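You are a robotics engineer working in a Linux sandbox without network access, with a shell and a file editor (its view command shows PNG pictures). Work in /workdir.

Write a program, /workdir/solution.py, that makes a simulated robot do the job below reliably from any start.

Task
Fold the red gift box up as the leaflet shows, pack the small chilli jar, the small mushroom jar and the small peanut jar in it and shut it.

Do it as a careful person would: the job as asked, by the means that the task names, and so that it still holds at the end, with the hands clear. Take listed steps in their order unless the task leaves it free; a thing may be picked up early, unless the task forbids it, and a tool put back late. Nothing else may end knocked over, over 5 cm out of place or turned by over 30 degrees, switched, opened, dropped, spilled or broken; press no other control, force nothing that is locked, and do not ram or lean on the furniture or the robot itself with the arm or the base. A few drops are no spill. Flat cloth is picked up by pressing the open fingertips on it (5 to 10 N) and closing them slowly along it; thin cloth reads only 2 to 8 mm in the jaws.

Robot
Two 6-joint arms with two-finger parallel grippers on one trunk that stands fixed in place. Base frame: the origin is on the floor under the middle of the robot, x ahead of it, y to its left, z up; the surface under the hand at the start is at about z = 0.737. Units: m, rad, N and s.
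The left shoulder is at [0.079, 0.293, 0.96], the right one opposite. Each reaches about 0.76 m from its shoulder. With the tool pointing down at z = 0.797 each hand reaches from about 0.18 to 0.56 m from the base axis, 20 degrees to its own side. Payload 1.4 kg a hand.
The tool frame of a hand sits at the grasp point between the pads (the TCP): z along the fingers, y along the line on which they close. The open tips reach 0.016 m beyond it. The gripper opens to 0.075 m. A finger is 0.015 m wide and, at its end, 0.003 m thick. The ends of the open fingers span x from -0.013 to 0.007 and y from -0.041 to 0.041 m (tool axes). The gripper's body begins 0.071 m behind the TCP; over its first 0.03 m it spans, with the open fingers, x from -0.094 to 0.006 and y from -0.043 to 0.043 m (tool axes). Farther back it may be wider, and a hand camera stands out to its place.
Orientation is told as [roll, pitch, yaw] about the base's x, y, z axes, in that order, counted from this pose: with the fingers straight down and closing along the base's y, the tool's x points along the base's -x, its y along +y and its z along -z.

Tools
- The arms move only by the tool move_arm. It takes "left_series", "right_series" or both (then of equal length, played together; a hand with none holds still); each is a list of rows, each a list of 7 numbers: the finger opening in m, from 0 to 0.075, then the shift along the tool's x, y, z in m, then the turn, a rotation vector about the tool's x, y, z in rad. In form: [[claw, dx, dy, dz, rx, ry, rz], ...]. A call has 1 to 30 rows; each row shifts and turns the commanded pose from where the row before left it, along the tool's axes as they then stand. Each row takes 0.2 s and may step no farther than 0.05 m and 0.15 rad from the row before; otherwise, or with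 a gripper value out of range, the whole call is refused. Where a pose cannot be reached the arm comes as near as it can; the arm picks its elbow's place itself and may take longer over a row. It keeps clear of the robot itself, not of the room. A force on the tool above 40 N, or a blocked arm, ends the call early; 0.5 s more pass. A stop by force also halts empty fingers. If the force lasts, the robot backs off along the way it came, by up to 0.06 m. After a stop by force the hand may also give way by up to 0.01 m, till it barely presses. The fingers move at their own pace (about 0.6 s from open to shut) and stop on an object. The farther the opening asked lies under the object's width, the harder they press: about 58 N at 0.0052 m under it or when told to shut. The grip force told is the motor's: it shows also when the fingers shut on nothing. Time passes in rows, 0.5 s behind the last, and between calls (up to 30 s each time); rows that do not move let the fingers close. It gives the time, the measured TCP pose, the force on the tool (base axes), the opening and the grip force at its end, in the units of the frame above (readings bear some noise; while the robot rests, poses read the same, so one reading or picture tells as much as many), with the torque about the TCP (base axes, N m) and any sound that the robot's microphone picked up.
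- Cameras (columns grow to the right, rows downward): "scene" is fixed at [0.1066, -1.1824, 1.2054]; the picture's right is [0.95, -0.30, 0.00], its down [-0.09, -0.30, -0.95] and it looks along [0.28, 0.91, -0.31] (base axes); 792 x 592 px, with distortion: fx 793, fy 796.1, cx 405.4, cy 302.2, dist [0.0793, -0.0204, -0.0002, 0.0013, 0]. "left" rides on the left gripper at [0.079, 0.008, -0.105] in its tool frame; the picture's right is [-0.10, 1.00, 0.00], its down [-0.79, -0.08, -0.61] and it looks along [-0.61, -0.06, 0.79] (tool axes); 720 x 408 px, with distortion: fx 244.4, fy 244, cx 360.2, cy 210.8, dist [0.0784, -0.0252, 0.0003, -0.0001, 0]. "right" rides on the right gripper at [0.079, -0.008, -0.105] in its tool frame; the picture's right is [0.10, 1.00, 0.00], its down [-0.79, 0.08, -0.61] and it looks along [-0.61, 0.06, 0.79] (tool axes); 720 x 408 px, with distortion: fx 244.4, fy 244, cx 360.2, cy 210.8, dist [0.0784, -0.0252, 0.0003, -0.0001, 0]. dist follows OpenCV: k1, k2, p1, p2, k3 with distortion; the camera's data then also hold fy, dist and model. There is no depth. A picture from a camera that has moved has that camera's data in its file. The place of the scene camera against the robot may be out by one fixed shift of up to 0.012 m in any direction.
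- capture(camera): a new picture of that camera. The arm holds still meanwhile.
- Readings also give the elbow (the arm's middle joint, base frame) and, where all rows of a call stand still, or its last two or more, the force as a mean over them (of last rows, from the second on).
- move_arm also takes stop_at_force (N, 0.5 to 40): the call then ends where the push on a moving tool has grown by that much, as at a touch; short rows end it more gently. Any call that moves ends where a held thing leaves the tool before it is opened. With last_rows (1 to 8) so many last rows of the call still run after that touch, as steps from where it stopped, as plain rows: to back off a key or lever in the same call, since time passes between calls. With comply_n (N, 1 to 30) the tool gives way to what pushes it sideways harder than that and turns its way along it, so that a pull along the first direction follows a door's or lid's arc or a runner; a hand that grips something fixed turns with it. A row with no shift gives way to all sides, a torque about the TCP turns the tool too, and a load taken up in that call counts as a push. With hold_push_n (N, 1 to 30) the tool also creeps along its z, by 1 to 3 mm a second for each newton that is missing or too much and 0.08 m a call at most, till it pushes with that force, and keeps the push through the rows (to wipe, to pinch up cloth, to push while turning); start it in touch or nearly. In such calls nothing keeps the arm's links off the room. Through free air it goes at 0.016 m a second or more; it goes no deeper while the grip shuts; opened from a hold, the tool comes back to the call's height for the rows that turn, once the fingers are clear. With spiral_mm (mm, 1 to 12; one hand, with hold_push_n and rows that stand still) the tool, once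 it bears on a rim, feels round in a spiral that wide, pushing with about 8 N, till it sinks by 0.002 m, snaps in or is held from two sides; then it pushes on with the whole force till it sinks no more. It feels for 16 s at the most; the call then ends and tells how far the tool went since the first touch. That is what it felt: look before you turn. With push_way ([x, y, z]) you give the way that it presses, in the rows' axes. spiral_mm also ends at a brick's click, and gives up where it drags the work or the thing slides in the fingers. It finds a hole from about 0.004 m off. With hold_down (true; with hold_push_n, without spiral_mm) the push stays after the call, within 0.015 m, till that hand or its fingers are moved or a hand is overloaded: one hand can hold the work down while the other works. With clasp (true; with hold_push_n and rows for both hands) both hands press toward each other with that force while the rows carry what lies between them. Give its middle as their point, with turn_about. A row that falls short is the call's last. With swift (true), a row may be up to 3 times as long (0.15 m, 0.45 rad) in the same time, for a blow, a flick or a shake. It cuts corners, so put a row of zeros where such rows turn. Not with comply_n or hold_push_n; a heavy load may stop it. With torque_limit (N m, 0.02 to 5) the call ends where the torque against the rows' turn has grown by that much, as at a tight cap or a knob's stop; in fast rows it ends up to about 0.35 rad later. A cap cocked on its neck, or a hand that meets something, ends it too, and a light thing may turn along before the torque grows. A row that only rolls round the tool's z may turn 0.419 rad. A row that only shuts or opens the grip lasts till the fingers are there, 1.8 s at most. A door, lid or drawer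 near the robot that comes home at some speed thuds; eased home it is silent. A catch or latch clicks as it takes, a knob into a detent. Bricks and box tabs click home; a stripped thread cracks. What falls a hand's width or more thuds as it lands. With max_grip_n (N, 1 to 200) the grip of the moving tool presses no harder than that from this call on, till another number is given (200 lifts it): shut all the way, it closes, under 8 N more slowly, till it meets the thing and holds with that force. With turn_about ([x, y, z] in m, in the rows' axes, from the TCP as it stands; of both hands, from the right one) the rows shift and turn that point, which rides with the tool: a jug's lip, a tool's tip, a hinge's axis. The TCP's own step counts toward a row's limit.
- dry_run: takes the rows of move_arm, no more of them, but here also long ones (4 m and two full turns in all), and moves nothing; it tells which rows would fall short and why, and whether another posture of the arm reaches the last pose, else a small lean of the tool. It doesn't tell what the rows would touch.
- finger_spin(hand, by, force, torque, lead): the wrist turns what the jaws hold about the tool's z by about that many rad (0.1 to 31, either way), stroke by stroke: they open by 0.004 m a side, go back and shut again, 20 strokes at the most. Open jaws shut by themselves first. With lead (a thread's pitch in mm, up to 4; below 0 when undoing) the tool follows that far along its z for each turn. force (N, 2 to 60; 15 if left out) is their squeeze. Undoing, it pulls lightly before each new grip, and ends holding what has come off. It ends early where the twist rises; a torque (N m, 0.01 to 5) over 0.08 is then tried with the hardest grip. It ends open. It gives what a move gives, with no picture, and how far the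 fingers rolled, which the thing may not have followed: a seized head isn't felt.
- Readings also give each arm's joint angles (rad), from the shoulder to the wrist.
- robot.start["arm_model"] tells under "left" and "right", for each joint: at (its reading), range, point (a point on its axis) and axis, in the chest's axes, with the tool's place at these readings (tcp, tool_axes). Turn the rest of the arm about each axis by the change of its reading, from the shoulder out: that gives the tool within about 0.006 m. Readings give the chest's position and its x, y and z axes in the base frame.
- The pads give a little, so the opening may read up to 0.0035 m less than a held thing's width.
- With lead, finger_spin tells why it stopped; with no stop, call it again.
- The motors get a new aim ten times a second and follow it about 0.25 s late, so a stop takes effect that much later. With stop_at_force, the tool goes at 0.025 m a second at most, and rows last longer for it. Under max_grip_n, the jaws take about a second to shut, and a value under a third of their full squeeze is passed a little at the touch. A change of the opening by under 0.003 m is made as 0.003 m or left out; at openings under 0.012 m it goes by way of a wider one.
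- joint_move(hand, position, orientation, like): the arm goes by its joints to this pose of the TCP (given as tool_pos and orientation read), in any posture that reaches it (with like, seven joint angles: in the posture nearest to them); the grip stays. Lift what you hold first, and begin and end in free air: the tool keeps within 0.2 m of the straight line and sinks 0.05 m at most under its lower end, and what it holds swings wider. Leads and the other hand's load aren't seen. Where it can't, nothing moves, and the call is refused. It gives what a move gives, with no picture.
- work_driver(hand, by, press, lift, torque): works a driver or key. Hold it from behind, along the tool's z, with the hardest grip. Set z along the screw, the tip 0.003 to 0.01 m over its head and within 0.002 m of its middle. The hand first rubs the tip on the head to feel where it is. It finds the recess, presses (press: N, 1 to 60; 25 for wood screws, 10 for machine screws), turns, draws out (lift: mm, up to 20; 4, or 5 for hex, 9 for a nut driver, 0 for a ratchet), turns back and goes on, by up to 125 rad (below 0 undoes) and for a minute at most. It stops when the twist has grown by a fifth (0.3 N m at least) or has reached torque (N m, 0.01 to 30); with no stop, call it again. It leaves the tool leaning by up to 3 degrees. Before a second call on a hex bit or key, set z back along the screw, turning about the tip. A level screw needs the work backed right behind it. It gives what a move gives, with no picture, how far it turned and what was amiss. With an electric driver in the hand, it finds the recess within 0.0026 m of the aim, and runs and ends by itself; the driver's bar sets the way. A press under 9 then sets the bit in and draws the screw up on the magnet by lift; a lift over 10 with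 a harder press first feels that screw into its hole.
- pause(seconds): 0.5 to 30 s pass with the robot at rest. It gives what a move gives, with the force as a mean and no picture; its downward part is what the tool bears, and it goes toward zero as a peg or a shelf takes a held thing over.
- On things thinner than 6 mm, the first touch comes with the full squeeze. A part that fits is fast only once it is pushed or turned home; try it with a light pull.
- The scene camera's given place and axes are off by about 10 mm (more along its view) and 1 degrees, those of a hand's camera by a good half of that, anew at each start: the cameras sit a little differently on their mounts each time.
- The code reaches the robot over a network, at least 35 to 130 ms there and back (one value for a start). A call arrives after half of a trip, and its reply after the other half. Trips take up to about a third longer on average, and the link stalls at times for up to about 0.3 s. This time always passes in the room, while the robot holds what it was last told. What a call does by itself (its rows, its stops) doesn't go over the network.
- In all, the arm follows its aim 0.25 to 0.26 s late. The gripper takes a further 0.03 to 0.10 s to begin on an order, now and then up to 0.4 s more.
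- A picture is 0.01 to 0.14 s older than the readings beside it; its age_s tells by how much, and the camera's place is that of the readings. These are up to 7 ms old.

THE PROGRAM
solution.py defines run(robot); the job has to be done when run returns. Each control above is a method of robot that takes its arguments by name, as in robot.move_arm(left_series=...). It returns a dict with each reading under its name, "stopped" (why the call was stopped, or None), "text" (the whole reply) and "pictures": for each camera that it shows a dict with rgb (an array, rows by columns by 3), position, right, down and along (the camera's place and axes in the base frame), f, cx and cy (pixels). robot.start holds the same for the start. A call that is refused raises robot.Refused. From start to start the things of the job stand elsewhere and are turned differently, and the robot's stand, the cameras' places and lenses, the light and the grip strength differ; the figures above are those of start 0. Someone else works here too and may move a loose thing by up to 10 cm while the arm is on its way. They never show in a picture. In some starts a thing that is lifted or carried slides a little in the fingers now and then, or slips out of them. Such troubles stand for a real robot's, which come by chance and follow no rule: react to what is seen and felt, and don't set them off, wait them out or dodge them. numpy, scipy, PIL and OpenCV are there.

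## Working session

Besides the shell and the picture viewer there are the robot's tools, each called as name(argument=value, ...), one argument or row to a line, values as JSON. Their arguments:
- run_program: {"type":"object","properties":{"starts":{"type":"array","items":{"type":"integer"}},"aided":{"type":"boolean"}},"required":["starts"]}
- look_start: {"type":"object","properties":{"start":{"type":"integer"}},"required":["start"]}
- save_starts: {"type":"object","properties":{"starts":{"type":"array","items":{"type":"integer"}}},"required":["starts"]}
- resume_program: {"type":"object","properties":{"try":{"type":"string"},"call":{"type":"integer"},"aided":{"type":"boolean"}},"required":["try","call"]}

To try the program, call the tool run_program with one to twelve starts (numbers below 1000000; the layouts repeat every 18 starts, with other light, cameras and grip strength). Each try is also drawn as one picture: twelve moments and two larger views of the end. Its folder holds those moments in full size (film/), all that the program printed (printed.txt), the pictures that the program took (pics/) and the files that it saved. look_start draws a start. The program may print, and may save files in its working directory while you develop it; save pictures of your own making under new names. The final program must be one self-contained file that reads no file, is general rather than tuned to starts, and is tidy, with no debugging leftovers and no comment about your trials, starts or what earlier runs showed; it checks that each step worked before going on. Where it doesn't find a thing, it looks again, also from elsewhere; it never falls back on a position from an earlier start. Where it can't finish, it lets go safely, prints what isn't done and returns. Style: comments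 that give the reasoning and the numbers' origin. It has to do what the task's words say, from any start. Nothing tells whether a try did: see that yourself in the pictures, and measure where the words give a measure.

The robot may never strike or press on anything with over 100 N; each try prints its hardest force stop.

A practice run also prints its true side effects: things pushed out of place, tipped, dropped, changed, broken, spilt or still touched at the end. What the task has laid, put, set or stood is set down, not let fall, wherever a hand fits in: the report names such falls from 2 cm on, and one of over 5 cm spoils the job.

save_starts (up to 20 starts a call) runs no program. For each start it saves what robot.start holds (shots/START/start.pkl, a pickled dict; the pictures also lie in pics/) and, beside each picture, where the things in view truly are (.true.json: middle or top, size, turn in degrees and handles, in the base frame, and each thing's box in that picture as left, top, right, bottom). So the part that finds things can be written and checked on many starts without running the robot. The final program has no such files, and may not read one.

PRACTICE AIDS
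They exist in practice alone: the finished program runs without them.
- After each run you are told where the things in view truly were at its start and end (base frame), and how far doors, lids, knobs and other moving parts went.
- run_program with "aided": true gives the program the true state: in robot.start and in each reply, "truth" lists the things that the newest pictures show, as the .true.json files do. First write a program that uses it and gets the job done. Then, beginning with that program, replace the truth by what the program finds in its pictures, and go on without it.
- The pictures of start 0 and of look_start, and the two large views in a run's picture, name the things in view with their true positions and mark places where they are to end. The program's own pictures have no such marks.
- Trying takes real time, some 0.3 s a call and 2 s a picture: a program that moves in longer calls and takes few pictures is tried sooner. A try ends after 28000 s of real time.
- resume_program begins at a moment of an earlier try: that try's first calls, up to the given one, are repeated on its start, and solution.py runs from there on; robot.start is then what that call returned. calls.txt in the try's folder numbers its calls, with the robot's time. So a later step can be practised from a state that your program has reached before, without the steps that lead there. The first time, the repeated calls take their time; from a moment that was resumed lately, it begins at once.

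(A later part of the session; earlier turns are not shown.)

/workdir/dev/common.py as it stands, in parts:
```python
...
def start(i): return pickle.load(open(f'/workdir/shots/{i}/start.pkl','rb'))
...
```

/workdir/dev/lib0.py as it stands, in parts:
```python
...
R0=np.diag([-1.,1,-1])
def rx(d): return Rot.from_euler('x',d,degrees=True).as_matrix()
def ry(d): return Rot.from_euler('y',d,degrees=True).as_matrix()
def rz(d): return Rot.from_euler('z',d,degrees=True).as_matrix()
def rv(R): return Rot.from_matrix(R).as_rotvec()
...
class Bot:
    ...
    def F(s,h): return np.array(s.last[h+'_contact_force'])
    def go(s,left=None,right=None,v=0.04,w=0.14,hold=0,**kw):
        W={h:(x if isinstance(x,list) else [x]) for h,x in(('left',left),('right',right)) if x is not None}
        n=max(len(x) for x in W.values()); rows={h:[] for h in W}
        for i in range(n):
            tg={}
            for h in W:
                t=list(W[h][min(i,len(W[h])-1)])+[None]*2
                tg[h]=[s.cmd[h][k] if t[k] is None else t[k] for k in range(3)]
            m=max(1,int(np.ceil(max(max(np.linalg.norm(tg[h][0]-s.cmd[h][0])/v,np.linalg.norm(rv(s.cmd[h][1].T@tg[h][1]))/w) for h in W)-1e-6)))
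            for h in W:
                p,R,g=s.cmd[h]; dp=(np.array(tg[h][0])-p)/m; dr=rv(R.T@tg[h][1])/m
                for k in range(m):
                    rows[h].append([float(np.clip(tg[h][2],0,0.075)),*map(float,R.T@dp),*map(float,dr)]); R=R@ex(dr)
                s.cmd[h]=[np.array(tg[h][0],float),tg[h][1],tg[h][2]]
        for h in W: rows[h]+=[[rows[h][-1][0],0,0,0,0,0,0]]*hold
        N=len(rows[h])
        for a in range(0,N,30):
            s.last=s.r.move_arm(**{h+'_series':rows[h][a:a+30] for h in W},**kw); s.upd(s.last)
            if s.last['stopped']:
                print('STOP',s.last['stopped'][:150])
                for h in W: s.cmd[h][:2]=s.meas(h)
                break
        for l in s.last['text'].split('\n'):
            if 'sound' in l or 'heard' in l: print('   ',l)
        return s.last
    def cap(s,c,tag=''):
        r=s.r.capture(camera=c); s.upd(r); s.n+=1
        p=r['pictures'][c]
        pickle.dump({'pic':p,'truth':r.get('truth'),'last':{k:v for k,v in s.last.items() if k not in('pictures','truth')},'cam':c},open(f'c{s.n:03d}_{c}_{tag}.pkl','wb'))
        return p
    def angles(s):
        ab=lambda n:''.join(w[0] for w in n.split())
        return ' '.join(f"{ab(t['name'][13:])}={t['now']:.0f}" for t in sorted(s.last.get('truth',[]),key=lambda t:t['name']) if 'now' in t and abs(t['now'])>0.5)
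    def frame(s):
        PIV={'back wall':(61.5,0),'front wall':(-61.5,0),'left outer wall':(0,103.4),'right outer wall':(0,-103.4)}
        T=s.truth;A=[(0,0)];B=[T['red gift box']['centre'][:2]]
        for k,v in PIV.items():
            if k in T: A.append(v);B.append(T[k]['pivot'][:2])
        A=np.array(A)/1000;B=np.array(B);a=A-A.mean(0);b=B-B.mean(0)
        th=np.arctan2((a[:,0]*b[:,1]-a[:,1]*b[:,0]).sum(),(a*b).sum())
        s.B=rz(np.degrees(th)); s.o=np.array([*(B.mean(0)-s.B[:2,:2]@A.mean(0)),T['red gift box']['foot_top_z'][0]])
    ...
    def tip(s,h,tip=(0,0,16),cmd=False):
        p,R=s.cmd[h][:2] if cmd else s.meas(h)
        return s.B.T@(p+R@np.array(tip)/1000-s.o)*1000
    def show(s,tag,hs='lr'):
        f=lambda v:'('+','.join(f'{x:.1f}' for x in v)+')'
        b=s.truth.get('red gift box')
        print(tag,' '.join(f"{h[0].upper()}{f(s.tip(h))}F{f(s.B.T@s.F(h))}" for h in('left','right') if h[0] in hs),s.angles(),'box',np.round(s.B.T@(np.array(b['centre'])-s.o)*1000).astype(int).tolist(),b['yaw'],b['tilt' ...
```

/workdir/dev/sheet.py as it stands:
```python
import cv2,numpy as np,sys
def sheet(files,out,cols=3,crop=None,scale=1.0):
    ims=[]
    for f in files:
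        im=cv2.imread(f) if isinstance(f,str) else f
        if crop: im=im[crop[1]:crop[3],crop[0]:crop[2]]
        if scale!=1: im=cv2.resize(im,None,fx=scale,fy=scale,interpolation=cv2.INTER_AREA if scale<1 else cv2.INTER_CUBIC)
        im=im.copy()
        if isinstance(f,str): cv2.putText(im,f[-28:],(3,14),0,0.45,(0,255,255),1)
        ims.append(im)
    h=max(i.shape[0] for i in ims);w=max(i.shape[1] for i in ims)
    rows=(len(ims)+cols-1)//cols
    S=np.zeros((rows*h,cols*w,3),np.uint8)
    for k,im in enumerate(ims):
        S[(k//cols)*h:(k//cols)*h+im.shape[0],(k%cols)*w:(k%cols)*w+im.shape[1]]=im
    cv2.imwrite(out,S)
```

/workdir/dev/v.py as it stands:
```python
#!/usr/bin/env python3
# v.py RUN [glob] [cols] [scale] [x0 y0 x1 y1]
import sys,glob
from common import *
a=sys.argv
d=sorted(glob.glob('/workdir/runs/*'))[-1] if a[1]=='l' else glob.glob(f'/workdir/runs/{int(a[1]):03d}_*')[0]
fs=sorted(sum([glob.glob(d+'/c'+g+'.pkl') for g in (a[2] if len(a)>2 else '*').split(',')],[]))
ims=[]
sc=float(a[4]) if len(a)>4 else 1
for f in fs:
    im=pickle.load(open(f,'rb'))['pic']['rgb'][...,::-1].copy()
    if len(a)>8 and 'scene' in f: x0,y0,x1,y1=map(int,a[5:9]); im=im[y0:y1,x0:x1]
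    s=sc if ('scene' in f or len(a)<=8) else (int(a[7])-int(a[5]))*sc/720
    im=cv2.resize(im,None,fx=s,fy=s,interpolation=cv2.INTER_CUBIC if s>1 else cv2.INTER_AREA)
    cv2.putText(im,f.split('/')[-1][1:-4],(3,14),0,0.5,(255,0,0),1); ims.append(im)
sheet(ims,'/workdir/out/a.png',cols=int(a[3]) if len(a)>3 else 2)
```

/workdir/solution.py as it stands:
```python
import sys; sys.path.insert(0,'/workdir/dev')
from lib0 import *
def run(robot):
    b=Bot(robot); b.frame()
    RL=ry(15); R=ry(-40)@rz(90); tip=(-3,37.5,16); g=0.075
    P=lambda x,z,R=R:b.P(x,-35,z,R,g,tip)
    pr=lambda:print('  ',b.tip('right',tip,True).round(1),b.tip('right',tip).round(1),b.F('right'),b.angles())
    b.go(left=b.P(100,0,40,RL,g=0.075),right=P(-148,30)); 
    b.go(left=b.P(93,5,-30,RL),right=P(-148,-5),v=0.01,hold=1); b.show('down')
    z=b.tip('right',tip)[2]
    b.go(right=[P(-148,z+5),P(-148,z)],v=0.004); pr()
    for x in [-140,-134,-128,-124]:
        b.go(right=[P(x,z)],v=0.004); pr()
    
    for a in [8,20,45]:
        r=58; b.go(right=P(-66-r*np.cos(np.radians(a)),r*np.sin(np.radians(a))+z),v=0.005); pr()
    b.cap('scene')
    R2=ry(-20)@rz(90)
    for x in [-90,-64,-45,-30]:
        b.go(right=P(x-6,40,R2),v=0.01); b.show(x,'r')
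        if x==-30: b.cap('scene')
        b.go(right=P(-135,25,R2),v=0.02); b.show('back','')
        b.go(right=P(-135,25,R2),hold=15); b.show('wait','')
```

run_program(
  starts=[12],
  aided=true,
)

```text
start 12: the program ran to its end; ended at 49 s after 24 calls; force stops 0; side effects: none; picture: runs/008_start12/film.png
truly, at the start (base frame, m): red gift box middle [0.41, 0.004, 0.737], turned -94.0 degrees; small chilli jar middle [0.498, 0.3, 0.755], turned -107.0 degrees; red gift box inside top [0.413, 0.003, 0.738], turned -94.0 degrees; small mushroom jar middle [0.661, 0.23, 0.755], turned -100.0 degrees; small peanut jar middle [0.446, -0.357, 0.755], turned 10.0 degrees; red gift box right front ear middle [0.309, -0.118, 0.737], turned to -0.0 degrees (shut 90.0, open 0.0); red gift box left front ear middle [0.325, 0.137, 0.737], turned to -0.0 degrees (shut 90.0, open 0.0); red gift box front wall middle [0.316, 0.01, 0.737], turned to 0.0 degrees (shut 90.0, open 0.0); red gift box right outer wall middle [0.401, -0.132, 0.737], turned to 0.0 degrees (shut 90.0, open 0.0); red gift box left outer wall middle [0.418, 0.139, 0.737], turned to 0.0 degrees (shut 90.0, open 0.0); red gift box left wall top middle [0.421, 0.175, 0.737], turned to 0.0 degrees (shut 90.0, open 0.0); red gift box right wall top middle [0.399, -0.168, 0.737], turned to 0.0 degrees (shut 90.0, open 0.0); red gift box left inner wall middle [0.423, 0.21, 0.737], turned to 0.0 degrees (shut 90.0, open 0.0); red gift box right inner wall middle [0.396, -0.203, 0.737], turned to 0.0 degrees (shut 90.0, open 0.0); red gift box right back ear middle [0.494, -0.129, 0.737], turned to 0.0 degrees (shut 90.0, open 0.0); red gift box left back ear middle [0.51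, 0.125, 0.737], turned to 0.0 degrees (shut 90.0, open 0.0)
truly, at the end (base frame, m): red gift box middle [0.41, 0.004, 0.737], turned -94.0 degrees; small chilli jar middle [0.498, 0.3, 0.755], turned -107.0 degrees; red gift box inside top [0.413, 0.003, 0.738], turned -94.0 degrees; small mushroom jar middle [0.661, 0.23, 0.755], turned -100.0 degrees; small peanut jar middle [0.446, -0.357, 0.755], turned 10.0 degrees; red gift box left outer wall middle [0.418, 0.139, 0.737], turned to 0.0 degrees (shut 90.0, open 0.0); red gift box right front ear middle [0.309, -0.118, 0.737], turned to -0.0 degrees (shut 90.0, open 0.0); red gift box left back ear middle [0.51, 0.125, 0.737], turned to 0.0 degrees (shut 90.0, open 0.0); red gift box left wall top middle [0.421, 0.175, 0.737], turned to 0.0 degrees (shut 90.0, open 0.0); red gift box back wall middle [0.503, -0.002, 0.737], turned to -0.0 degrees (shut 90.0, open 0.0); red gift box front wall middle [0.316, 0.01, 0.737], turned to 0.0 degrees (shut 90.0, open 0.0); red gift box left front ear middle [0.325, 0.137, 0.737], turned to -0.0 degrees (shut 90.0, open 0.0); red gift box left inner wall middle [0.423, 0.21, 0.737], turned to 0.0 degrees (shut 90.0, open 0.0); red gift box right outer wall middle [0.401, -0.132, 0.737], turned to 0.0 degrees (shut 90.0, open 0.0); red gift box right wall top middle [0.399, -0.168, 0.737], turned to 0.0 degrees (shut 90.0, open 0.0); red gift box left lid wing middle [0.604, 0.108, 0.737], turned to 0.0 degrees (shut 90.0, open 0.0)
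truly, parts that move: red gift box right front ear turns from 90 (shut) to 0 (open) degrees: -0 at the start, -0 to -0 on the way, -0 at the end; red gift box left front ear turns from 90 (shut) to 0 (open) degrees: -0 at the start, -0 to -0 on the way, -0 at the end; red gift box front wall turns from 90 (shut) to 0 (open) degrees: 0 at the start, 0 to 0 on the way, 0 at the end; red gift box right outer wall turns from 90 (shut) to 0 (open) degrees: 0 at the start, 0 to 0 on the way, 0 at the end; red gift box left outer wall turns from 90 (shut) to 0 (open) degrees: 0 at the start, 0 to 0 on the way, 0 at the end; red gift box left wall top turns from 90 (shut) to 0 (open) degrees: 0 at the start, 0 to 0 on the way, 0 at the end; red gift box right wall top turns from 90 (shut) to 0 (open) degrees: 0 at the start, 0 to 0 on the way, 0 at the end; red gift box left inner wall turns from 90 (shut) to 0 (open) degrees: 0 at the start, 0 to 0 on the way, 0 at the end
down L(5.5,67.0,64.5)F(-0.3,-1.1,-0.1) R(-130.3,-50.9,87.7)F(0.3,0.2,0.9)  box [0, 0, 2] -94.0 0
   [-148.   -35.    71.1] [-147.8  -45.3  144.4] [0.3 0.  0. ] 
   [-140.   -35.    71.1] [-139.8  -49.8  143.3] [ 0.  -0.3 -0.3] 
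   [-134.   -35.    71.1] [-135.7  -52.8  141.3] [-0.3  2.3  0.1] 
   [-128.   -35.    71.1] [-129.5  -55.3  139.7] [0.8 2.3 0.3] 
   [-124.   -35.    71.1] [-125.9  -56.9  139.5] [0.2 0.1 0.3] 
   [-123.4  -35.    79.1] [-125.8  -60.3  143.6] [-0.6  0.  -2.3] 
   [-120.5  -35.    90.9] [-120.2  -64.4  154.8] [-0.2  0.4 -0.1] 
   [-107.   -35.   112.1] [-107.1  -74.1  172.6] [-0.9  0.3 -0.7] 
-90 R(-76.3,-83.7,108.6)F(-0.1,0.1,1.3)  box [0, 0, 2] -94.0 0
back   box [0, 0, 2] -94.0 0
wait   box [0, 0, 2] -94.0 0
-64 R(-53.3,-96.1,101.2)F(-2.1,-0.9,-0.4)  box [0, 0, 2] -94.0 0
back   box [0, 0, 2] -94.0 0
wait   box [0, 0, 2] -94.0 0
-45 R(-36.5,-102.8,96.3)F(-0.4,-1.4,1.1)  box [0, 0, 2] -94.0 0
back   box [0, 0, 2] -94.0 0
wait   box [0, 0, 2] -94.0 0
-30 R(-24.1,-109.0,94.4)F(-0.8,-1.0,-0.3)  box [0, 0, 2] -94.0 0
back   box [0, 0, 2] -94.0 0
wait   box [0, 0, 2] -94.0 0
```

```bash
cd /workdir && cat > dev/kin.py <<'E'
from lib0 import *
from common import *
class Kin:
    def __init__(s,st,h):
        m=st['arm_model'][h]; k=[0,1,3,4,5,6]
        C=np.array(st['chest axes']).T; c=np.array(st['chest position'])
        s.at=np.array(m['at'])[k]; s.rng=np.array(m['range'])[k]
        s.pt=np.array(m['point'])[k]@C.T+c; s.ax=np.array(m['axis'])[k]@C.T; s.ax/=np.linalg.norm(s.ax,axis=1)[:,None]
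        s.tcp=C@m['tcp']+c; s.R=Rot.from_matrix(C@np.array(m['tool_axes']).T).as_matrix()
    def fk(s,q):
        R=np.eye(3);t=np.zeros(3);P=[];A=[]
        for i in range(6):
            P.append(R@s.pt[i]+t);A.append(R@s.ax[i])
            Q=cv2.Rodrigues(s.ax[i]*(q[i]-s.at[i]))[0]
            t=t+R@(s.pt[i]-Q@s.pt[i]);R=R@Q
        return R@s.tcp+t,R@s.R,np.array(P),np.array(A)
    def ik(s,p,R,q=None):
        q=s.at.copy() if q is None else q.copy()
        for i in range(60):
            p0,R_,P,A=s.fk(q); e=np.r_[p-p0,0.2*rv(R@R_.T)]
            if np.linalg.norm(e)<1e-4: break
            J=np.vstack([np.cross(A,p0-P).T,0.2*A.T])
            d=J.T@np.linalg.solve(J@J.T+1e-5*np.eye(6),e); d*=min(1,0.4/np.abs(d).max())
            q=np.clip(q+d,s.rng[:,0],s.rng[:,1])
        return q,np.linalg.norm(e)
    def margin(s,p,R):
        q,e=s.ik(p,R)
        m=np.minimum(q-s.rng[:,0],s.rng[:,1]-q)
        return (np.degrees(m.min()) if e<1e-3 else -e*1000),int(m.argmin())+1,q
E
python3 - <<'E'
import sys; sys.path.insert(0,'dev')
from kin import *
np.set_printoptions(precision=4,suppress=True,linewidth=200)
st=start(12)
for h in('left','right'):
    K=Kin(st,h)
    p,R,P,A=K.fk(np.array([0,0,np.pi/2,0,np.pi/2,0])); print(h,p,R,P,A,sep='\n')
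K=Kin(st,'right')
import glob
for f in sorted(glob.glob('runs/00[37]*/c*.pkl')):
    l=pickle.load(open(f,'rb'))['last']; p,R,_,_=K.fk(np.array(l['right_joint angles'])[[0,1,3,4,5,6]])
    print((p-l['right_tool_pos'])*1000, np.degrees(rv(R@(Rot.from_euler('xyz',l['right_orientation']).as_matrix()@R0).T)))
# max reach by outward tilt
for z in (0.75,0.85,0.95):
  out=[]
  for t in (-45,-30,-15,0,15,30,45,60):
    ok=[r for r in np.arange(0.1,0.85,0.01) if K.margin(np.array([0.06+r,-0.3,z]),ry(-t)@R0)[0]>0]
    out.append((t,round(min(ok),2),round(max(ok),2)) if ok else (t,))
  print(z,[tuple(map(float,o)) for o in out])
E
```

```text
left
[0.5653 0.2997 1.2398]
[[-0.0002  0.0005  1.    ]
 [-0.      1.     -0.0005]
 [-1.     -0.     -0.0002]]
[[0.06   0.3    0.919 ]
 [0.08   0.3    0.9599]
 [0.08   0.2999 1.2239]
 [0.325  0.2998 1.2838]
 [0.399  0.2998 1.3234]
 [0.4343 0.2998 1.2838]]
[[ 0.      0.     -1.    ]
 [ 0.0004  1.      0.    ]
 [ 0.0004  1.      0.    ]
 [ 0.0004  1.     -0.    ]
 [ 0.0002 -0.      1.    ]
 [-1.      0.0005  0.0002]]
right
[ 0.5651 -0.3003  1.24  ]
[[ 0.0001  0.0005  1.    ]
 [ 0.0001  1.     -0.0005]
 [-1.      0.0001  0.0001]]
[[ 0.0598 -0.3     0.919 ]
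 [ 0.0797 -0.3     0.9599]
 [ 0.0798 -0.3     1.2239]
 [ 0.3248 -0.3002  1.284 ]
 [ 0.3988 -0.3002  1.3234]
 [ 0.4341 -0.3002  1.284 ]]
[[ 0.      0.      1.    ]
 [ 0.0005  1.      0.    ]
 [ 0.0005  1.     -0.    ]
 [ 0.0005  1.     -0.    ]
 [ 0.0001 -0.     -1.    ]
 [ 1.     -0.0005  0.0001]]
[-0.3891 -0.1663  0.4044] [-0.0406 -0.0132  0.0244]
[-0.4229 -0.4589  0.2575] [ 0.0079 -0.0814 -0.0891]
[-0.2086  0.0909  0.2158] [ 0.0455  0.0187 -0.0317]
[-0.2086  0.0909  0.2158] [ 0.0455  0.0187 -0.0317]
[-0.7047 -0.3812 -0.0219] [ 0.0205 -0.0315 -0.0316]
[-0.3422 -0.3342 -0.1148] [-0.0281  0.0364 -0.146 ]
[-0.3422 -0.3342 -0.1148] [-0.0281  0.0364 -0.146 ]
[0.0091 0.3506 0.1778] [-0.0139 -0.077  -0.0772]
[0.0091 0.3506 0.1778] [-0.0139 -0.077  -0.0772]
[-0.065  -0.2241 -0.3155] [ 0.0002 -0.0336  0.0006]
[-0.065  -0.2241 -0.3155] [ 0.0002 -0.0336  0.0006]
[-0.1621 -0.3636 -0.4509] [-0.0519  0.0931 -0.0984]
[-0.1057  0.1013 -0.2202] [ 0.0298  0.0476 -0.0455]
0.75 [(-45.0, 0.1, 0.28), (-30.0, 0.1, 0.35), (-15.0, 0.1, 0.42), (0.0, 0.1, 0.49), (15.0, 0.12, 0.55), (30.0, 0.19, 0.61), (45.0, 0.25, 0.67), (60.0, 0.33, 0.72)]
0.85 [(-45.0, 0.1, 0.23), (-30.0, 0.1, 0.31), (-15.0, 0.1, 0.39), (0.0, 0.1, 0.47), (15.0, 0.1, 0.53), (30.0, 0.1, 0.6), (45.0, 0.14, 0.66), (60.0, 0.28, 0.72)]
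0.95 [(-45.0,), (-30.0, 0.1, 0.16), (-15.0, 0.1, 0.3), (0.0, 0.1, 0.41), (15.0, 0.1, 0.5), (30.0, 0.1, 0.56), (45.0, 0.1, 0.63), (60.0, 0.16, 0.7)]
```

```bash
cd /workdir
sed -i 's/RL=ry(15)/RL=ry(-8)@rz(-45)/; s/b.P(100,0,40,RL/b.P(40,35,40,RL/; s/b.P(93,5,-30,RL/b.P(33,40,-30,RL/; s/b.P(x,-35,z/b.P(x,-25,z/' solution.py
```

```text
(no output)
```

run_program(
  starts=[12],
  aided=true,
)

```text
start 12: the program ran to its end; ended at 45 s after 24 calls; force stops 0; side effects: giftbox is still touched; picture: runs/009_start12/film.png
truly, at the start (base frame, m): red gift box middle [0.41, 0.004, 0.737], turned -94.0 degrees; small chilli jar middle [0.498, 0.3, 0.755], turned -107.0 degrees; red gift box inside top [0.413, 0.003, 0.738], turned -94.0 degrees; small mushroom jar middle [0.661, 0.23, 0.755], turned -100.0 degrees; small peanut jar middle [0.446, -0.357, 0.755], turned 10.0 degrees; red gift box right front ear middle [0.309, -0.118, 0.737], turned to -0.0 degrees (shut 90.0, open 0.0); red gift box left front ear middle [0.325, 0.137, 0.737], turned to -0.0 degrees (shut 90.0, open 0.0); red gift box front wall middle [0.316, 0.01, 0.737], turned to 0.0 degrees (shut 90.0, open 0.0); red gift box right outer wall middle [0.401, -0.132, 0.737], turned to 0.0 degrees (shut 90.0, open 0.0); red gift box left outer wall middle [0.418, 0.139, 0.737], turned to 0.0 degrees (shut 90.0, open 0.0); red gift box left wall top middle [0.421, 0.175, 0.737], turned to 0.0 degrees (shut 90.0, open 0.0); red gift box right wall top middle [0.399, -0.168, 0.737], turned to 0.0 degrees (shut 90.0, open 0.0); red gift box left inner wall middle [0.423, 0.21, 0.737], turned to 0.0 degrees (shut 90.0, open 0.0); red gift box right inner wall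 middle [0.396, -0.203, 0.737], turned to 0.0 degrees (shut 90.0, open 0.0); red gift box right back ear middle [0.494, -0.129, 0.737], turned to 0.0 degrees (shut 90.0, open 0.0); red gift box left back ear middle [0.51, 0.125, 0.737], turned to 0.0 degrees (shut 90.0, open 0.0)
truly, at the end (base frame, m): red gift box middle [0.413, 0.001, 0.737], turned -92.0 degrees; small chilli jar middle [0.498, 0.3, 0.755], turned -107.0 degrees; red gift box inside top [0.417, 0.001, 0.738], turned -92.0 degrees; small mushroom jar middle [0.661, 0.23, 0.755], turned -100.0 degrees; small peanut jar middle [0.446, -0.357, 0.755], turned 10.0 degrees; red gift box back wall middle [0.507, -0.002, 0.737], turned to 0.0 degrees (shut 90.0, open 0.0); red gift box front wall middle [0.32, 0.005, 0.737], turned to 0.0 degrees (shut 90.0, open 0.0); red gift box left back ear middle [0.511, 0.125, 0.737], turned to 0.0 degrees (shut 90.0, open 0.0); red gift box left outer wall middle [0.418, 0.137, 0.737], turned to 0.0 degrees (shut 90.0, open 0.0); red gift box right front ear middle [0.316, -0.123, 0.737], turned to 0.0 degrees (shut 90.0, open 0.0); red gift box left wall top middle [0.42, 0.173, 0.737], turned to -0.0 degrees (shut 90.0, open 0.0); red gift box lid middle [0.6, -0.006, 0.737], turned to -0.0 degrees (shut 90.0, open 0.0); red gift box left front ear middle [0.325, 0.132, 0.737], turned to 0.0 degrees (shut 90.0, open 0.0); red gift box left lid wing middle [0.605, 0.11, 0.737], turned to 0.0 degrees (shut 90.0, open 0.0); red gift box left inner wall middle [0.421, 0.208, 0.737], turned to -0.0 degrees (shut 90.0, open 0.0); red gift box right outer wall middle [0.408, -0.135, 0.737], turned to 0.0 degrees (shut 90.0, open 0.0)
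truly, parts that move: red gift box right front ear turns from 90 (shut) to 0 (open) degrees: -0 at the start, -0 to -0 on the way, 0 at the end; red gift box left front ear turns from 90 (shut) to 0 (open) degrees: -0 at the start, -0 to -0 on the way, 0 at the end; red gift box front wall turns from 90 (shut) to 0 (open) degrees: 0 at the start, 0 to 0 on the way, 0 at the end; red gift box right outer wall turns from 90 (shut) to 0 (open) degrees: 0 at the start, 0 to 0 on the way, 0 at the end; red gift box left outer wall turns from 90 (shut) to 0 (open) degrees: 0 at the start, 0 to 0 on the way, 0 at the end; red gift box left wall top turns from 90 (shut) to 0 (open) degrees: 0 at the start, 0 to 0 on the way, -0 at the end; red gift box right wall top turns from 90 (shut) to 0 (open) degrees: 0 at the start, 0 to 0 on the way, 0 at the end; red gift box left inner wall turns from 90 (shut) to 0 (open) degrees: 0 at the start, 0 to 0 on the way, -0 at the end
down L(38.7,37.2,7.6)F(1.1,-1.6,13.3) R(-119.0,-29.1,29.5)F(-3.1,-1.7,8.8)  box [0, 0, 2] -94.0 0
   [-148.   -25.     5.3] [-147.2  -25.5    6.9] [ 0.  -0.6 -0.2] 
   [-140.   -25.     5.3] [-138.9  -25.9    6.4] [-0.2 -1.4 -0.3] 
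   [-134.   -25.     5.3] [-138.3  -24.9    6.4] [-2.8  2.4  1.1] 
   [-128.   -25.     5.3] [-135.6  -25.1    6.2] [-3.3  0.1  1.1] 
   [-124.   -25.     5.3] [-132.4  -26.7    6.1] [-3.2 -0.9  2.8] 
   [-123.4  -25.    13.4] [-132.   -27.7    7.4] [-2.7 -0.3 -0.4] 
   [-120.5  -25.    25.1] [-123.2  -25.1   21.5] [-0.1 -0.2  0.1] 
   [-107.   -25.    46.3] [-109.   -25.4   44.2] [ 0.1  0.2 -1.2] 
-90 R(-60.7,-27.1,55.3)F(-1.7,-2.5,1.4)  box [4, -3, 2] -92.0 0
back   box [4, -3, 2] -92.0 0
wait   box [4, -3, 2] -92.0 0
-64 R(-52.1,-27.0,48.9)F(-0.7,-1.0,-0.3)  box [4, -3, 2] -92.0 0
back   box [4, -3, 2] -92.0 0
wait   box [4, -3, 2] -92.0 0
-45 R(-48.9,-27.5,45.9)F(-0.8,-1.2,-0.1)  box [4, -3, 2] -92.0 0
back   box [4, -3, 2] -92.0 0
wait   box [4, -3, 2] -92.0 0
-30 R(-49.7,-27.8,45.0)F(-2.5,-0.8,1.9)  box [4, -3, 2] -92.0 0
back   box [4, -3, 2] -92.0 0
wait   box [4, -3, 2] -92.0 0
```

```bash
cd /workdir && cat > solution.py <<'E'
import sys; sys.path.insert(0,'/workdir/dev')
from lib0 import *
np.set_printoptions(suppress=True)
def run(robot):
    b=Bot(robot); b.frame()
    RL=ry(5)@rz(-45); tip=(-3,37.5,16); g=0.075
    pr=lambda:print('  ',b.tip('right',tip,True)[::2].round(1),b.tip('right',tip)[::2].round(1),b.F('right')[::2],b.angles())
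    b.go(left=b.P(110,30,40,RL,g=0.075),right=b.P(-145,-25,40,ry(-10)@rz(90),g,tip)); 
    b.go(left=b.P(105,34,-35,RL),v=0.01); b.show('down')
    for n,lean in enumerate([10,20,10]):
        b.frame()
        R=ry(-lean)@rz(90)
        P=lambda x,z,R=R:b.P(x,-25,z,R,g,tip)
        b.go(right=P(-145,30)); 
        b.go(right=P(-145,-4),v=0.01,hold=1); b.show(lean,'r')
        z=b.tip('right',tip)[2]
        b.go(right=[P(-145,z-0.5),P(-120,z-0.5)],v=0.004); pr()
        x=b.tip('right',tip)[0]+[12,12,20][n]
        for dz in [-.5,3,6,9,12]:
            b.go(right=[P(x,z+dz)],v=0.002); pr()
        if n<2: b.go(right=[P(-145,z+12),P(-145,30),P(-112,30),P(-112,-5),P(-112,30)],v=0.02)
    for a in [20,45]:
        r=58; b.go(right=P(-66-r*np.cos(np.radians(a)),r*np.sin(np.radians(a))+z),v=0.005); pr()
    R2=ry(-20)@rz(90)
    for x in [-90,-64,-45,-30]:
        b.go(right=P(x-6,40,R2),v=0.01); pr()
        if x==-30: b.cap('scene')
        b.go(right=P(-135,25,R2),v=0.02); b.show('back','')
        b.go(right=P(-135,25,R2),hold=15); b.show('wait','')
E
```

```text
(no output)
```

run_program(
  starts=[15],
  aided=true,
)

```text
start 15: the program ran to its end; ended at 88 s after 43 calls; force stops 0; side effects: none; picture: runs/010_start15/film.png
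truly, at the start (base frame, m): red gift box middle [0.342, -0.05, 0.736], turned -100.0 degrees; small chilli jar middle [0.638, 0.101, 0.754], turned 133.0 degrees; red gift box inside top [0.346, -0.051, 0.738], turned -100.0 degrees; small mushroom jar middle [0.505, 0.313, 0.754], turned -118.0 degrees; small peanut jar middle [0.442, -0.389, 0.754], turned 121.0 degrees; red gift box right outer wall middle [0.318, -0.184, 0.736], turned to 0.0 degrees (shut 90.0, open 0.0); red gift box left front ear middle [0.272, 0.091, 0.736], turned to -0.0 degrees (shut 90.0, open 0.0); red gift box left wall top middle [0.371, 0.119, 0.736], turned to 0.0 degrees (shut 90.0, open 0.0); red gift box right back ear middle [0.411, -0.192, 0.736], turned to 0.0 degrees (shut 90.0, open 0.0); red gift box left outer wall middle [0.365, 0.084, 0.736], turned to 0.0 degrees (shut 90.0, open 0.0); red gift box right wall top middle [0.312, -0.219, 0.736], turned to 0.0 degrees (shut 90.0, open 0.0); red gift box left inner wall middle [0.377, 0.154, 0.736], turned to 0.0 degrees (shut 90.0, open 0.0); red gift box right inner wall middle [0.306, -0.254, 0.736], turned to 0.0 degrees (shut 90.0, open 0.0); red gift box back wall middle [0.435, -0.066, 0.736], turned to -0.0 degrees (shut 90.0, open 0.0); red gift box right front ear middle [0.229, -0.16, 0.736], turned to -0.0 degrees (shut 90.0, open 0.0); red gift box right lid wing middle [0.506, -0.197, 0.736], turned to 0.0 degrees (shut 90.0, open 0.0)
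truly, at the end (base frame, m): red gift box middle [0.342, -0.05, 0.736], turned -100.0 degrees; small chilli jar middle [0.638, 0.101, 0.754], turned 133.0 degrees; red gift box inside top [0.346, -0.051, 0.738], turned -100.0 degrees; small mushroom jar middle [0.505, 0.313, 0.754], turned -118.0 degrees; small peanut jar middle [0.442, -0.389, 0.754], turned 121.0 degrees; red gift box left back ear middle [0.455, 0.06, 0.736], turned to 0.0 degrees (shut 90.0, open 0.0); red gift box back wall middle [0.435, -0.066, 0.736], turned to -0.0 degrees (shut 90.0, open 0.0); red gift box front wall middle [0.249, -0.034, 0.736], turned to 0.0 degrees (shut 90.0, open 0.0); red gift box left outer wall middle [0.365, 0.084, 0.736], turned to 0.0 degrees (shut 90.0, open 0.0); red gift box right front ear middle [0.229, -0.16, 0.736], turned to -0.0 degrees (shut 90.0, open 0.0); red gift box left wall top middle [0.371, 0.119, 0.736], turned to 0.0 degrees (shut 90.0, open 0.0); red gift box left lid wing middle [0.546, 0.032, 0.736], turned to 0.0 degrees (shut 90.0, open 0.0); red gift box right outer wall middle [0.318, -0.184, 0.736], turned to 0.0 degrees (shut 90.0, open 0.0); red gift box lid middle [0.526, -0.082, 0.736], turned to -0.0 degrees (shut 90.0, open 0.0); red gift box left inner wall middle [0.377, 0.154, 0.736], turned to 0.0 degrees (shut 90.0, open 0.0); red gift box right wall top middle [0.312, -0.219, 0.736], turned to 0.0 degrees (shut 90.0, open 0.0)
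truly, parts that move: red gift box right outer wall turns from 90 (shut) to 0 (open) degrees: 0 at the start, 0 to 0 on the way, 0 at the end; red gift box left front ear turns from 90 (shut) to 0 (open) degrees: -0 at the start, -0 to -0 on the way, -0 at the end; red gift box left wall top turns from 90 (shut) to 0 (open) degrees: 0 at the start, 0 to 0 on the way, 0 at the end; red gift box right back ear turns from 90 (shut) to 0 (open) degrees: 0 at the start, 0 to 0 on the way, 0 at the end; red gift box left outer wall turns from 90 (shut) to 0 (open) degrees: 0 at the start, 0 to 0 on the way, 0 at the end; red gift box right wall top turns from 90 (shut) to 0 (open) degrees: 0 at the start, 0 to 0 on the way, 0 at the end; red gift box left inner wall turns from 90 (shut) to 0 (open) degrees: 0 at the start, 0 to 0 on the way, 0 at the end; red gift box right inner wall turns from 90 (shut) to 0 (open) degrees: 0 at the start, 0 to 0 on the way, 0 at the end
down L(63.3,64.3,10.9)F(4.3,-2.8,-1.2) R(-82.8,-45.7,74.6)F(-0.9,-0.4,-0.1)  box [0, 0, 1] -100.0 0
10 R(-83.0,-40.3,31.1)F(-0.4,-0.6,0.7)  box [0, 0, 1] -100.0 0
   [-120.    25.3] [-94.2  53.6] [ 0.7 -0.1] 
   [-82.2  25.3] [-56.8  52.8] [-0.5  0.8] 
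   [-82.2  28.8] [-56.1  54.4] [ 0.3 -0.6] 
   [-82.2  31.8] [-55.8  56.9] [ 1.  -1.4] 
   [-82.2  34.8] [-55.7  59. ] [-0.7 -1.3] 
   [-82.2  37.8] [-56.   62.7] [-0.9 -1.2] 
20 R(-83.5,-41.0,37.6)F(-0.1,-0.1,0.8)  box [0, 0, 1] -100.0 0
   [-120.    25.5] [-92.8  54.4] [-0.9  0.2] 
   [-80.8  25.5] [-56.  53.] [-1.1  1.5] 
   [-80.8  29. ] [-55.4  54.3] [ 0.  -0.7] 
   [-80.8  32. ] [-54.8  57.2] [-0.4 -0.3] 
   [-80.8  35. ] [-55.3  59.5] [ 0.1 -1.1] 
   [-80.8  38. ] [-54.6  62.1] [-0.6 -0.1] 
10 R(-81.5,-41.5,31.2)F(-0.2,0.4,0.2)  box [0, 0, 1] -100.0 0
   [-120.    25.2] [-93.3  53.7] [-1.4 -0.2] 
   [-73.3  25.2] [-49.3  53. ] [-0.8  0. ] 
   [-73.3  28.7] [-49.8  54.2] [0.1 0.5] 
   [-73.3  31.7] [-49.3  56.6] [ 0. -1.] 
   [-73.3  34.7] [-49.5  57.1] [ 0.3 -1.1] 
   [-73.3  37.7] [-49.5  57.2] [-0.2 -0.1] 
   [-120.5   45.5] [-93.   68.4] [ 1.1 -0.3] 
   [-107.    66.7] [-81.4  87.4] [-0.4 -0.4] 
   [-96.  40.] [-69.4  64. ] [-1.2  1.1] 
back   box [0, 0, 1] -100.0 0
wait   box [0, 0, 1] -100.0 0
   [-70.  40.] [-44.3  61.2] [ 0.4 -0.2] 
back   box [0, 0, 1] -100.0 0
wait   box [0, 0, 1] -100.0 0
   [-51.  40.] [-27.6  63. ] [-1.5  1.1] 
back   box [0, 0, 1] -100.0 0
wait   box [0, 0, 1] -100.0 0
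   [-36.  40.] [-16.4  60.4] [-0.8  0.1] 
back   box [0, 0, 1] -100.0 0
wait   box [0, 0, 1] -100.0 0
```

```bash
cd /workdir && cat > solution.py <<'E'
import sys; sys.path.insert(0,'/workdir/dev')
from lib0 import *
np.set_printoptions(suppress=True)
def run(robot):
    b=Bot(robot); b.frame()
    def row(h,t):
        p,R,g=b.cmd[h]; return [[t[2] if t[2] is not None else g,*map(float,R.T@(t[0]-p)),*map(float,rv(R.T@t[1]))]]
    RL=ry(5)@rz(-45); tip=(-3,37.5,16); g=0.075
    L=b.P(110,30,40,RL,g=0.075); Rr=b.P(-145,-25,40,ry(-10)@rz(90),g,tip)
    for kw in [dict(left_series=row('left',L)),dict(right_series=row('right',Rr)),dict(left_series=row('left',L),right_series=row('right',Rr)),dict(right_series=[[0.075,0,0.4,0,0,0,0]]),dict(right_series=[[0.075,0,0,0.2,0,0,0],[0.075,0.4,0,0,0,0,0]])]:
        t=time.time(); r=robot.dry_run(**kw); print(round(time.time()-t,2),{k:v for k,v in r.items() if k!='truth'})
    r=b.go(left=L,right=Rr); print([l for l in r['text'].split('\n') if len(l)>60]); print(list(r)[18:]); b.cap('scene')
E
```

```text
(no output)
```

run_program(
  starts=[15],
  aided=true,
)

```text
start 15: the program ran to its end; ended at 3 s after 7 calls; force stops 0; side effects: none; picture: runs/011_start15/film.png
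truly, at the start (base frame, m): red gift box middle [0.342, -0.05, 0.736], turned -100.0 degrees; small chilli jar middle [0.638, 0.101, 0.754], turned 133.0 degrees; red gift box inside top [0.346, -0.051, 0.738], turned -100.0 degrees; small mushroom jar middle [0.505, 0.313, 0.754], turned -118.0 degrees; small peanut jar middle [0.442, -0.389, 0.754], turned 121.0 degrees; red gift box right outer wall middle [0.318, -0.184, 0.736], turned to 0.0 degrees (shut 90.0, open 0.0); red gift box left front ear middle [0.272, 0.091, 0.736], turned to -0.0 degrees (shut 90.0, open 0.0); red gift box left wall top middle [0.371, 0.119, 0.736], turned to 0.0 degrees (shut 90.0, open 0.0); red gift box right back ear middle [0.411, -0.192, 0.736], turned to 0.0 degrees (shut 90.0, open 0.0); red gift box left outer wall middle [0.365, 0.084, 0.736], turned to 0.0 degrees (shut 90.0, open 0.0); red gift box right wall top middle [0.312, -0.219, 0.736], turned to 0.0 degrees (shut 90.0, open 0.0); red gift box left inner wall middle [0.377, 0.154, 0.736], turned to 0.0 degrees (shut 90.0, open 0.0); red gift box right inner wall middle [0.306, -0.254, 0.736], turned to 0.0 degrees (shut 90.0, open 0.0); red gift box back wall middle [0.435, -0.066, 0.736], turned to -0.0 degrees (shut 90.0, open 0.0); red gift box right front ear middle [0.229, -0.16, 0.736], turned to -0.0 degrees (shut 90.0, open 0.0); red gift box right lid wing middle [0.506, -0.197, 0.736], turned to 0.0 degrees (shut 90.0, open 0.0)
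truly, at the end (base frame, m): red gift box middle [0.342, -0.05, 0.736], turned -100.0 degrees; small chilli jar middle [0.638, 0.101, 0.754], turned 133.0 degrees; red gift box inside top [0.346, -0.051, 0.738], turned -100.0 degrees; small mushroom jar middle [0.505, 0.313, 0.754], turned -118.0 degrees; small peanut jar middle [0.442, -0.389, 0.754], turned 121.0 degrees; red gift box front wall middle [0.249, -0.034, 0.736], turned to 0.0 degrees (shut 90.0, open 0.0); red gift box left back ear middle [0.455, 0.06, 0.736], turned to 0.0 degrees (shut 90.0, open 0.0); red gift box back wall middle [0.435, -0.066, 0.736], turned to -0.0 degrees (shut 90.0, open 0.0); red gift box right front ear middle [0.229, -0.16, 0.736], turned to -0.0 degrees (shut 90.0, open 0.0); red gift box left outer wall middle [0.365, 0.084, 0.736], turned to 0.0 degrees (shut 90.0, open 0.0); red gift box right outer wall middle [0.318, -0.184, 0.736], turned to 0.0 degrees (shut 90.0, open 0.0); red gift box left lid wing middle [0.546, 0.032, 0.736], turned to 0.0 degrees (shut 90.0, open 0.0); red gift box lid middle [0.526, -0.082, 0.736], turned to -0.0 degrees (shut 90.0, open 0.0); red gift box left wall top middle [0.371, 0.119, 0.736], turned to 0.0 degrees (shut 90.0, open 0.0); red gift box right wall top middle [0.312, -0.219, 0.736], turned to 0.0 degrees (shut 90.0, open 0.0); red gift box left inner wall middle [0.377, 0.154, 0.736], turned to 0.0 degrees (shut 90.0, open 0.0)
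truly, parts that move: red gift box right outer wall turns from 90 (shut) to 0 (open) degrees: 0 at the start, 0 to 0 on the way, 0 at the end; red gift box left front ear turns from 90 (shut) to 0 (open) degrees: -0 at the start, -0 to -0 on the way, -0 at the end; red gift box left wall top turns from 90 (shut) to 0 (open) degrees: 0 at the start, 0 to 0 on the way, 0 at the end; red gift box right back ear turns from 90 (shut) to 0 (open) degrees: 0 at the start, 0 to 0 on the way, 0 at the end; red gift box left outer wall turns from 90 (shut) to 0 (open) degrees: 0 at the start, 0 to 0 on the way, 0 at the end; red gift box right wall top turns from 90 (shut) to 0 (open) degrees: 0 at the start, 0 to 0 on the way, 0 at the end; red gift box left inner wall turns from 90 (shut) to 0 (open) degrees: 0 at the start, 0 to 0 on the way, 0 at the end; red gift box right inner wall turns from 90 (shut) to 0 (open) degrees: 0 at the start, 0 to 0 on the way, 0 at the end
ut the base axes)", 'pictures': {}}
0.14 {'stopped': None, 'text': "left hand would fall short: row 1 (row 1: joint 4 at its end (1 is at the shoulder); short by 0.067 m and 0.244 rad; no clear posture reaches the last pose from here; it does with the tool turned by [-0.209, -0.157, 0.017] rad about the base axes)\nright hand would fall short: row 1 (row 1: the arm would meet the robot's body; short by 0.013 m and 0.087 rad; no clear posture reaches the last pose from here; it does with the tool turned by [0.087, 0.524, 0.0] rad about the base axes)", 'left hand would fall short': 'row 1 (row 1: joint 4 at its end (1 is at the shoulder); short by 0.067 m and 0.244 rad; no clear posture reaches the last pose from here; it does with the tool turned by [-0.209, -0.157, 0.017] rad about the base axes)', 'right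 hand would fall short': "row 1 (row 1: the arm would meet the robot's body; short by 0.013 m and 0.087 rad; no clear posture reaches the last pose from here; it does with the tool turned by [0.087, 0.524, 0.0] rad about the base axes)", 'pictures': {}}
0.12 {'stopped': None, 'text': 'right hand would fall short: row 1 (row 1: the arm would meet the other arm; short by 0.244 m and 0.0 rad; no clear posture reaches the last pose from here)', 'right hand would fall short': 'row 1 (row 1: the arm would meet the other arm; short by 0.244 m and 0.0 rad; no clear posture reaches the last pose from here)', 'pictures': {}}
0.18 {'stopped': None, 'text': "right hand would fall short: row 2 (row 2: the arm would meet the robot's body; short by 0.301 m and 0.0 rad; no clear posture reaches the last pose from here)", 'right hand would fall short': "row 2 (row 2: the arm would meet the robot's body; short by 0.301 m and 0.0 rad; no clear posture reaches the last pose from here)", 'pictures': {}}
['left_joint angles: [0.681, 1.304, 0.0, 0.349, 1.48, 1.532, -0.033]', 'left hand out of reach, approached as far as the arm can: row 9 (row 9: joint 4 at its end (1 is at the shoulder); short by 0.018 m and 0.07 rad)', 'right_joint angles: [0.962, 0.37, 0.0, 2.037, 0.698, 1.707, -0.175]', "left joints allow a turn about the tool's z of: [2.094, -2.094]", "right joints allow a turn about the tool's z of: [2.269, -0.698]", 'chest axes: [[1.0, 0.0, 0.0], [0.0, 1.0, 0.0], [0.0, 0.0, 1.0]]']
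['right_joint angles', 'right_elbow', "left joints allow a turn about the tool's z of", "right joints allow a turn about the tool's z of", 'chest position', 'chest axes', 'truth', 'pictures']
```

```bash
cd /workdir && python3 dev/v.py l '*' 1 1
```

```text
(no output)
```

View /workdir/out/a.png

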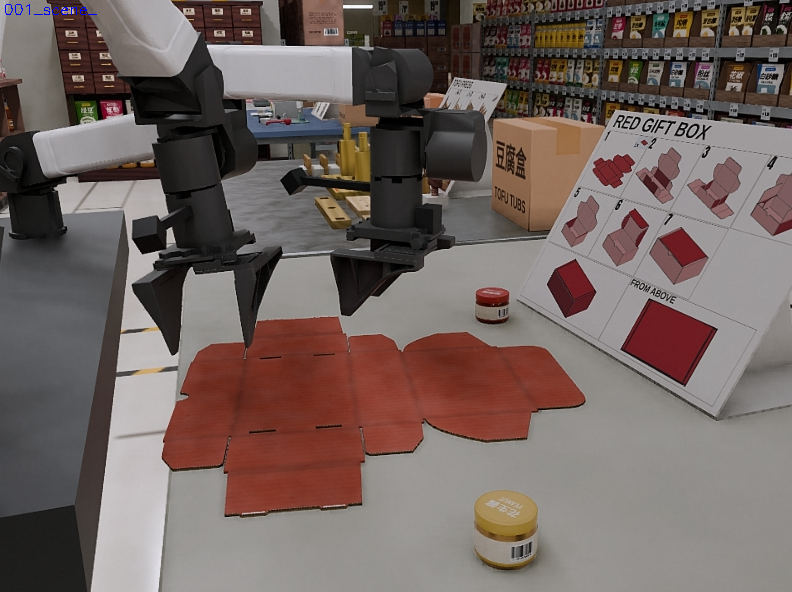

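```bash
cd /workdir
python3 - <<'E'
s=open('/workdir/dev/lib0.py').read()
s=s.replace("""            if s.last['stopped']:
                print('STOP',s.last['stopped'][:150])""","""            why=s.last['stopped'] or ' '.join(l for l in s.last['text'].split('\\n') if 'short by' in l or 'out of reach' in l)
            if why:
                print('STOP',why[:250])""")
open('/workdir/dev/lib0.py','w').write(s)
E
cat > solution.py <<'E'
import sys; sys.path.insert(0,'/workdir/dev')
from lib0 import *
np.set_printoptions(suppress=True)
def run(robot):
    b=Bot(robot); b.frame()
    tip=(-3,-37.5,16); g=0.075
    pr=lambda:print('  ',b.tip('right',tip)[1:].round(1),b.F('right')[1:],b.angles())
    P=lambda y,z,l=10:b.P(0,y,z,rx(l),g,tip)
    b.go(left=b.P(0,20,40,rx(-30),g=0),right=P(-252,30)); 
    b.go(left=b.P(0,22,-30,rx(-30)),right=P(-252,-4),v=0.01,hold=1)
    z=b.tip('right',tip)[2]
    b.go(right=[P(-252,z-0.5),P(-222,z-0.5),P(-222,z+8),P(-225,25,20)],v=0.004); pr()
    b.go(right=[P(-215,30,50),P(-190,25,60),P(-160,25,60)],v=0.01); pr()
    b.cap('scene')
    g=0
    for y in [-135,-105,-90,-75]:
        b.go(right=P(-175,18,60) if y==-135 else P(-150,25,60)); tip=(-3,3,16)
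        b.go(right=P(y,35,60),v=0.01); pr()
        if y==-75: b.cap('scene')
        b.go(right=P(-165,20,60),v=0.02); b.show('back','')
        b.go(right=P(-165,20,60),hold=15); b.show('wait','')
    b.cap('scene')
E
python3 - <<'E'
s=open('/workdir/solution.py').read()
s=s.replace("""    g=0
    for y""","""    for k in range(1,6):
        g=0.075*(1-k/5); tip=(-3,-g*500,16); b.go(right=P(-160+6*k,25+2*k,60)); pr()
        break
    for y""")
open('/tmp/x.py','w').write(s)
E
cat > solution.py <<'E'
import sys; sys.path.insert(0,'/workdir/dev')
from lib0 import *
np.set_printoptions(suppress=True)
def run(robot):
    b=Bot(robot); b.frame()
    tip=(-3,-37.5,16); g=0.075
    pr=lambda:print('  ',b.tip('right',tip)[1:].round(1),b.F('right')[1:],b.angles())
    P=lambda y,z,l=10:b.P(0,y,z,rx(l),g,tip)
    A=lambda a,r,l:P(-103-r*np.cos(np.radians(a)),r*np.sin(np.radians(a)),l)
    b.go(left=b.P(0,20,40,rx(-30),g=0),right=P(-252,30)); 
    b.go(left=b.P(0,22,-30,rx(-30)),right=P(-252,-4),v=0.01,hold=1)
    z=b.tip('right',tip)[2]
    b.go(right=[P(-252,z-0.5),P(-222,z-0.5),P(-222,z+8),A(10,122,20)],v=0.004); pr()
    for a in (20,35,50,70): b.go(right=A(a,118,30),v=0.01); pr()
    b.cap('scene')
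    b.go(right=[A(50,150,30),A(30,170,40),A(5,170,60)],v=0.02); b.show('free','')
    g=0; tip=(-3,3,16)
    b.go(right=A(5,170,60),hold=3)
    for y in [-105,-90,-75,-60]:
        b.go(right=[P(-150,16,60),P(y,35,60)],v=0.01); pr()
        if y==-75: b.cap('scene')
        b.go(right=P(-165,16,60),v=0.02); b.show('back','')
        b.go(right=P(-165,16,60),hold=15); b.show('wait','')
    b.cap('scene')
E
```

```text
(no output)
```

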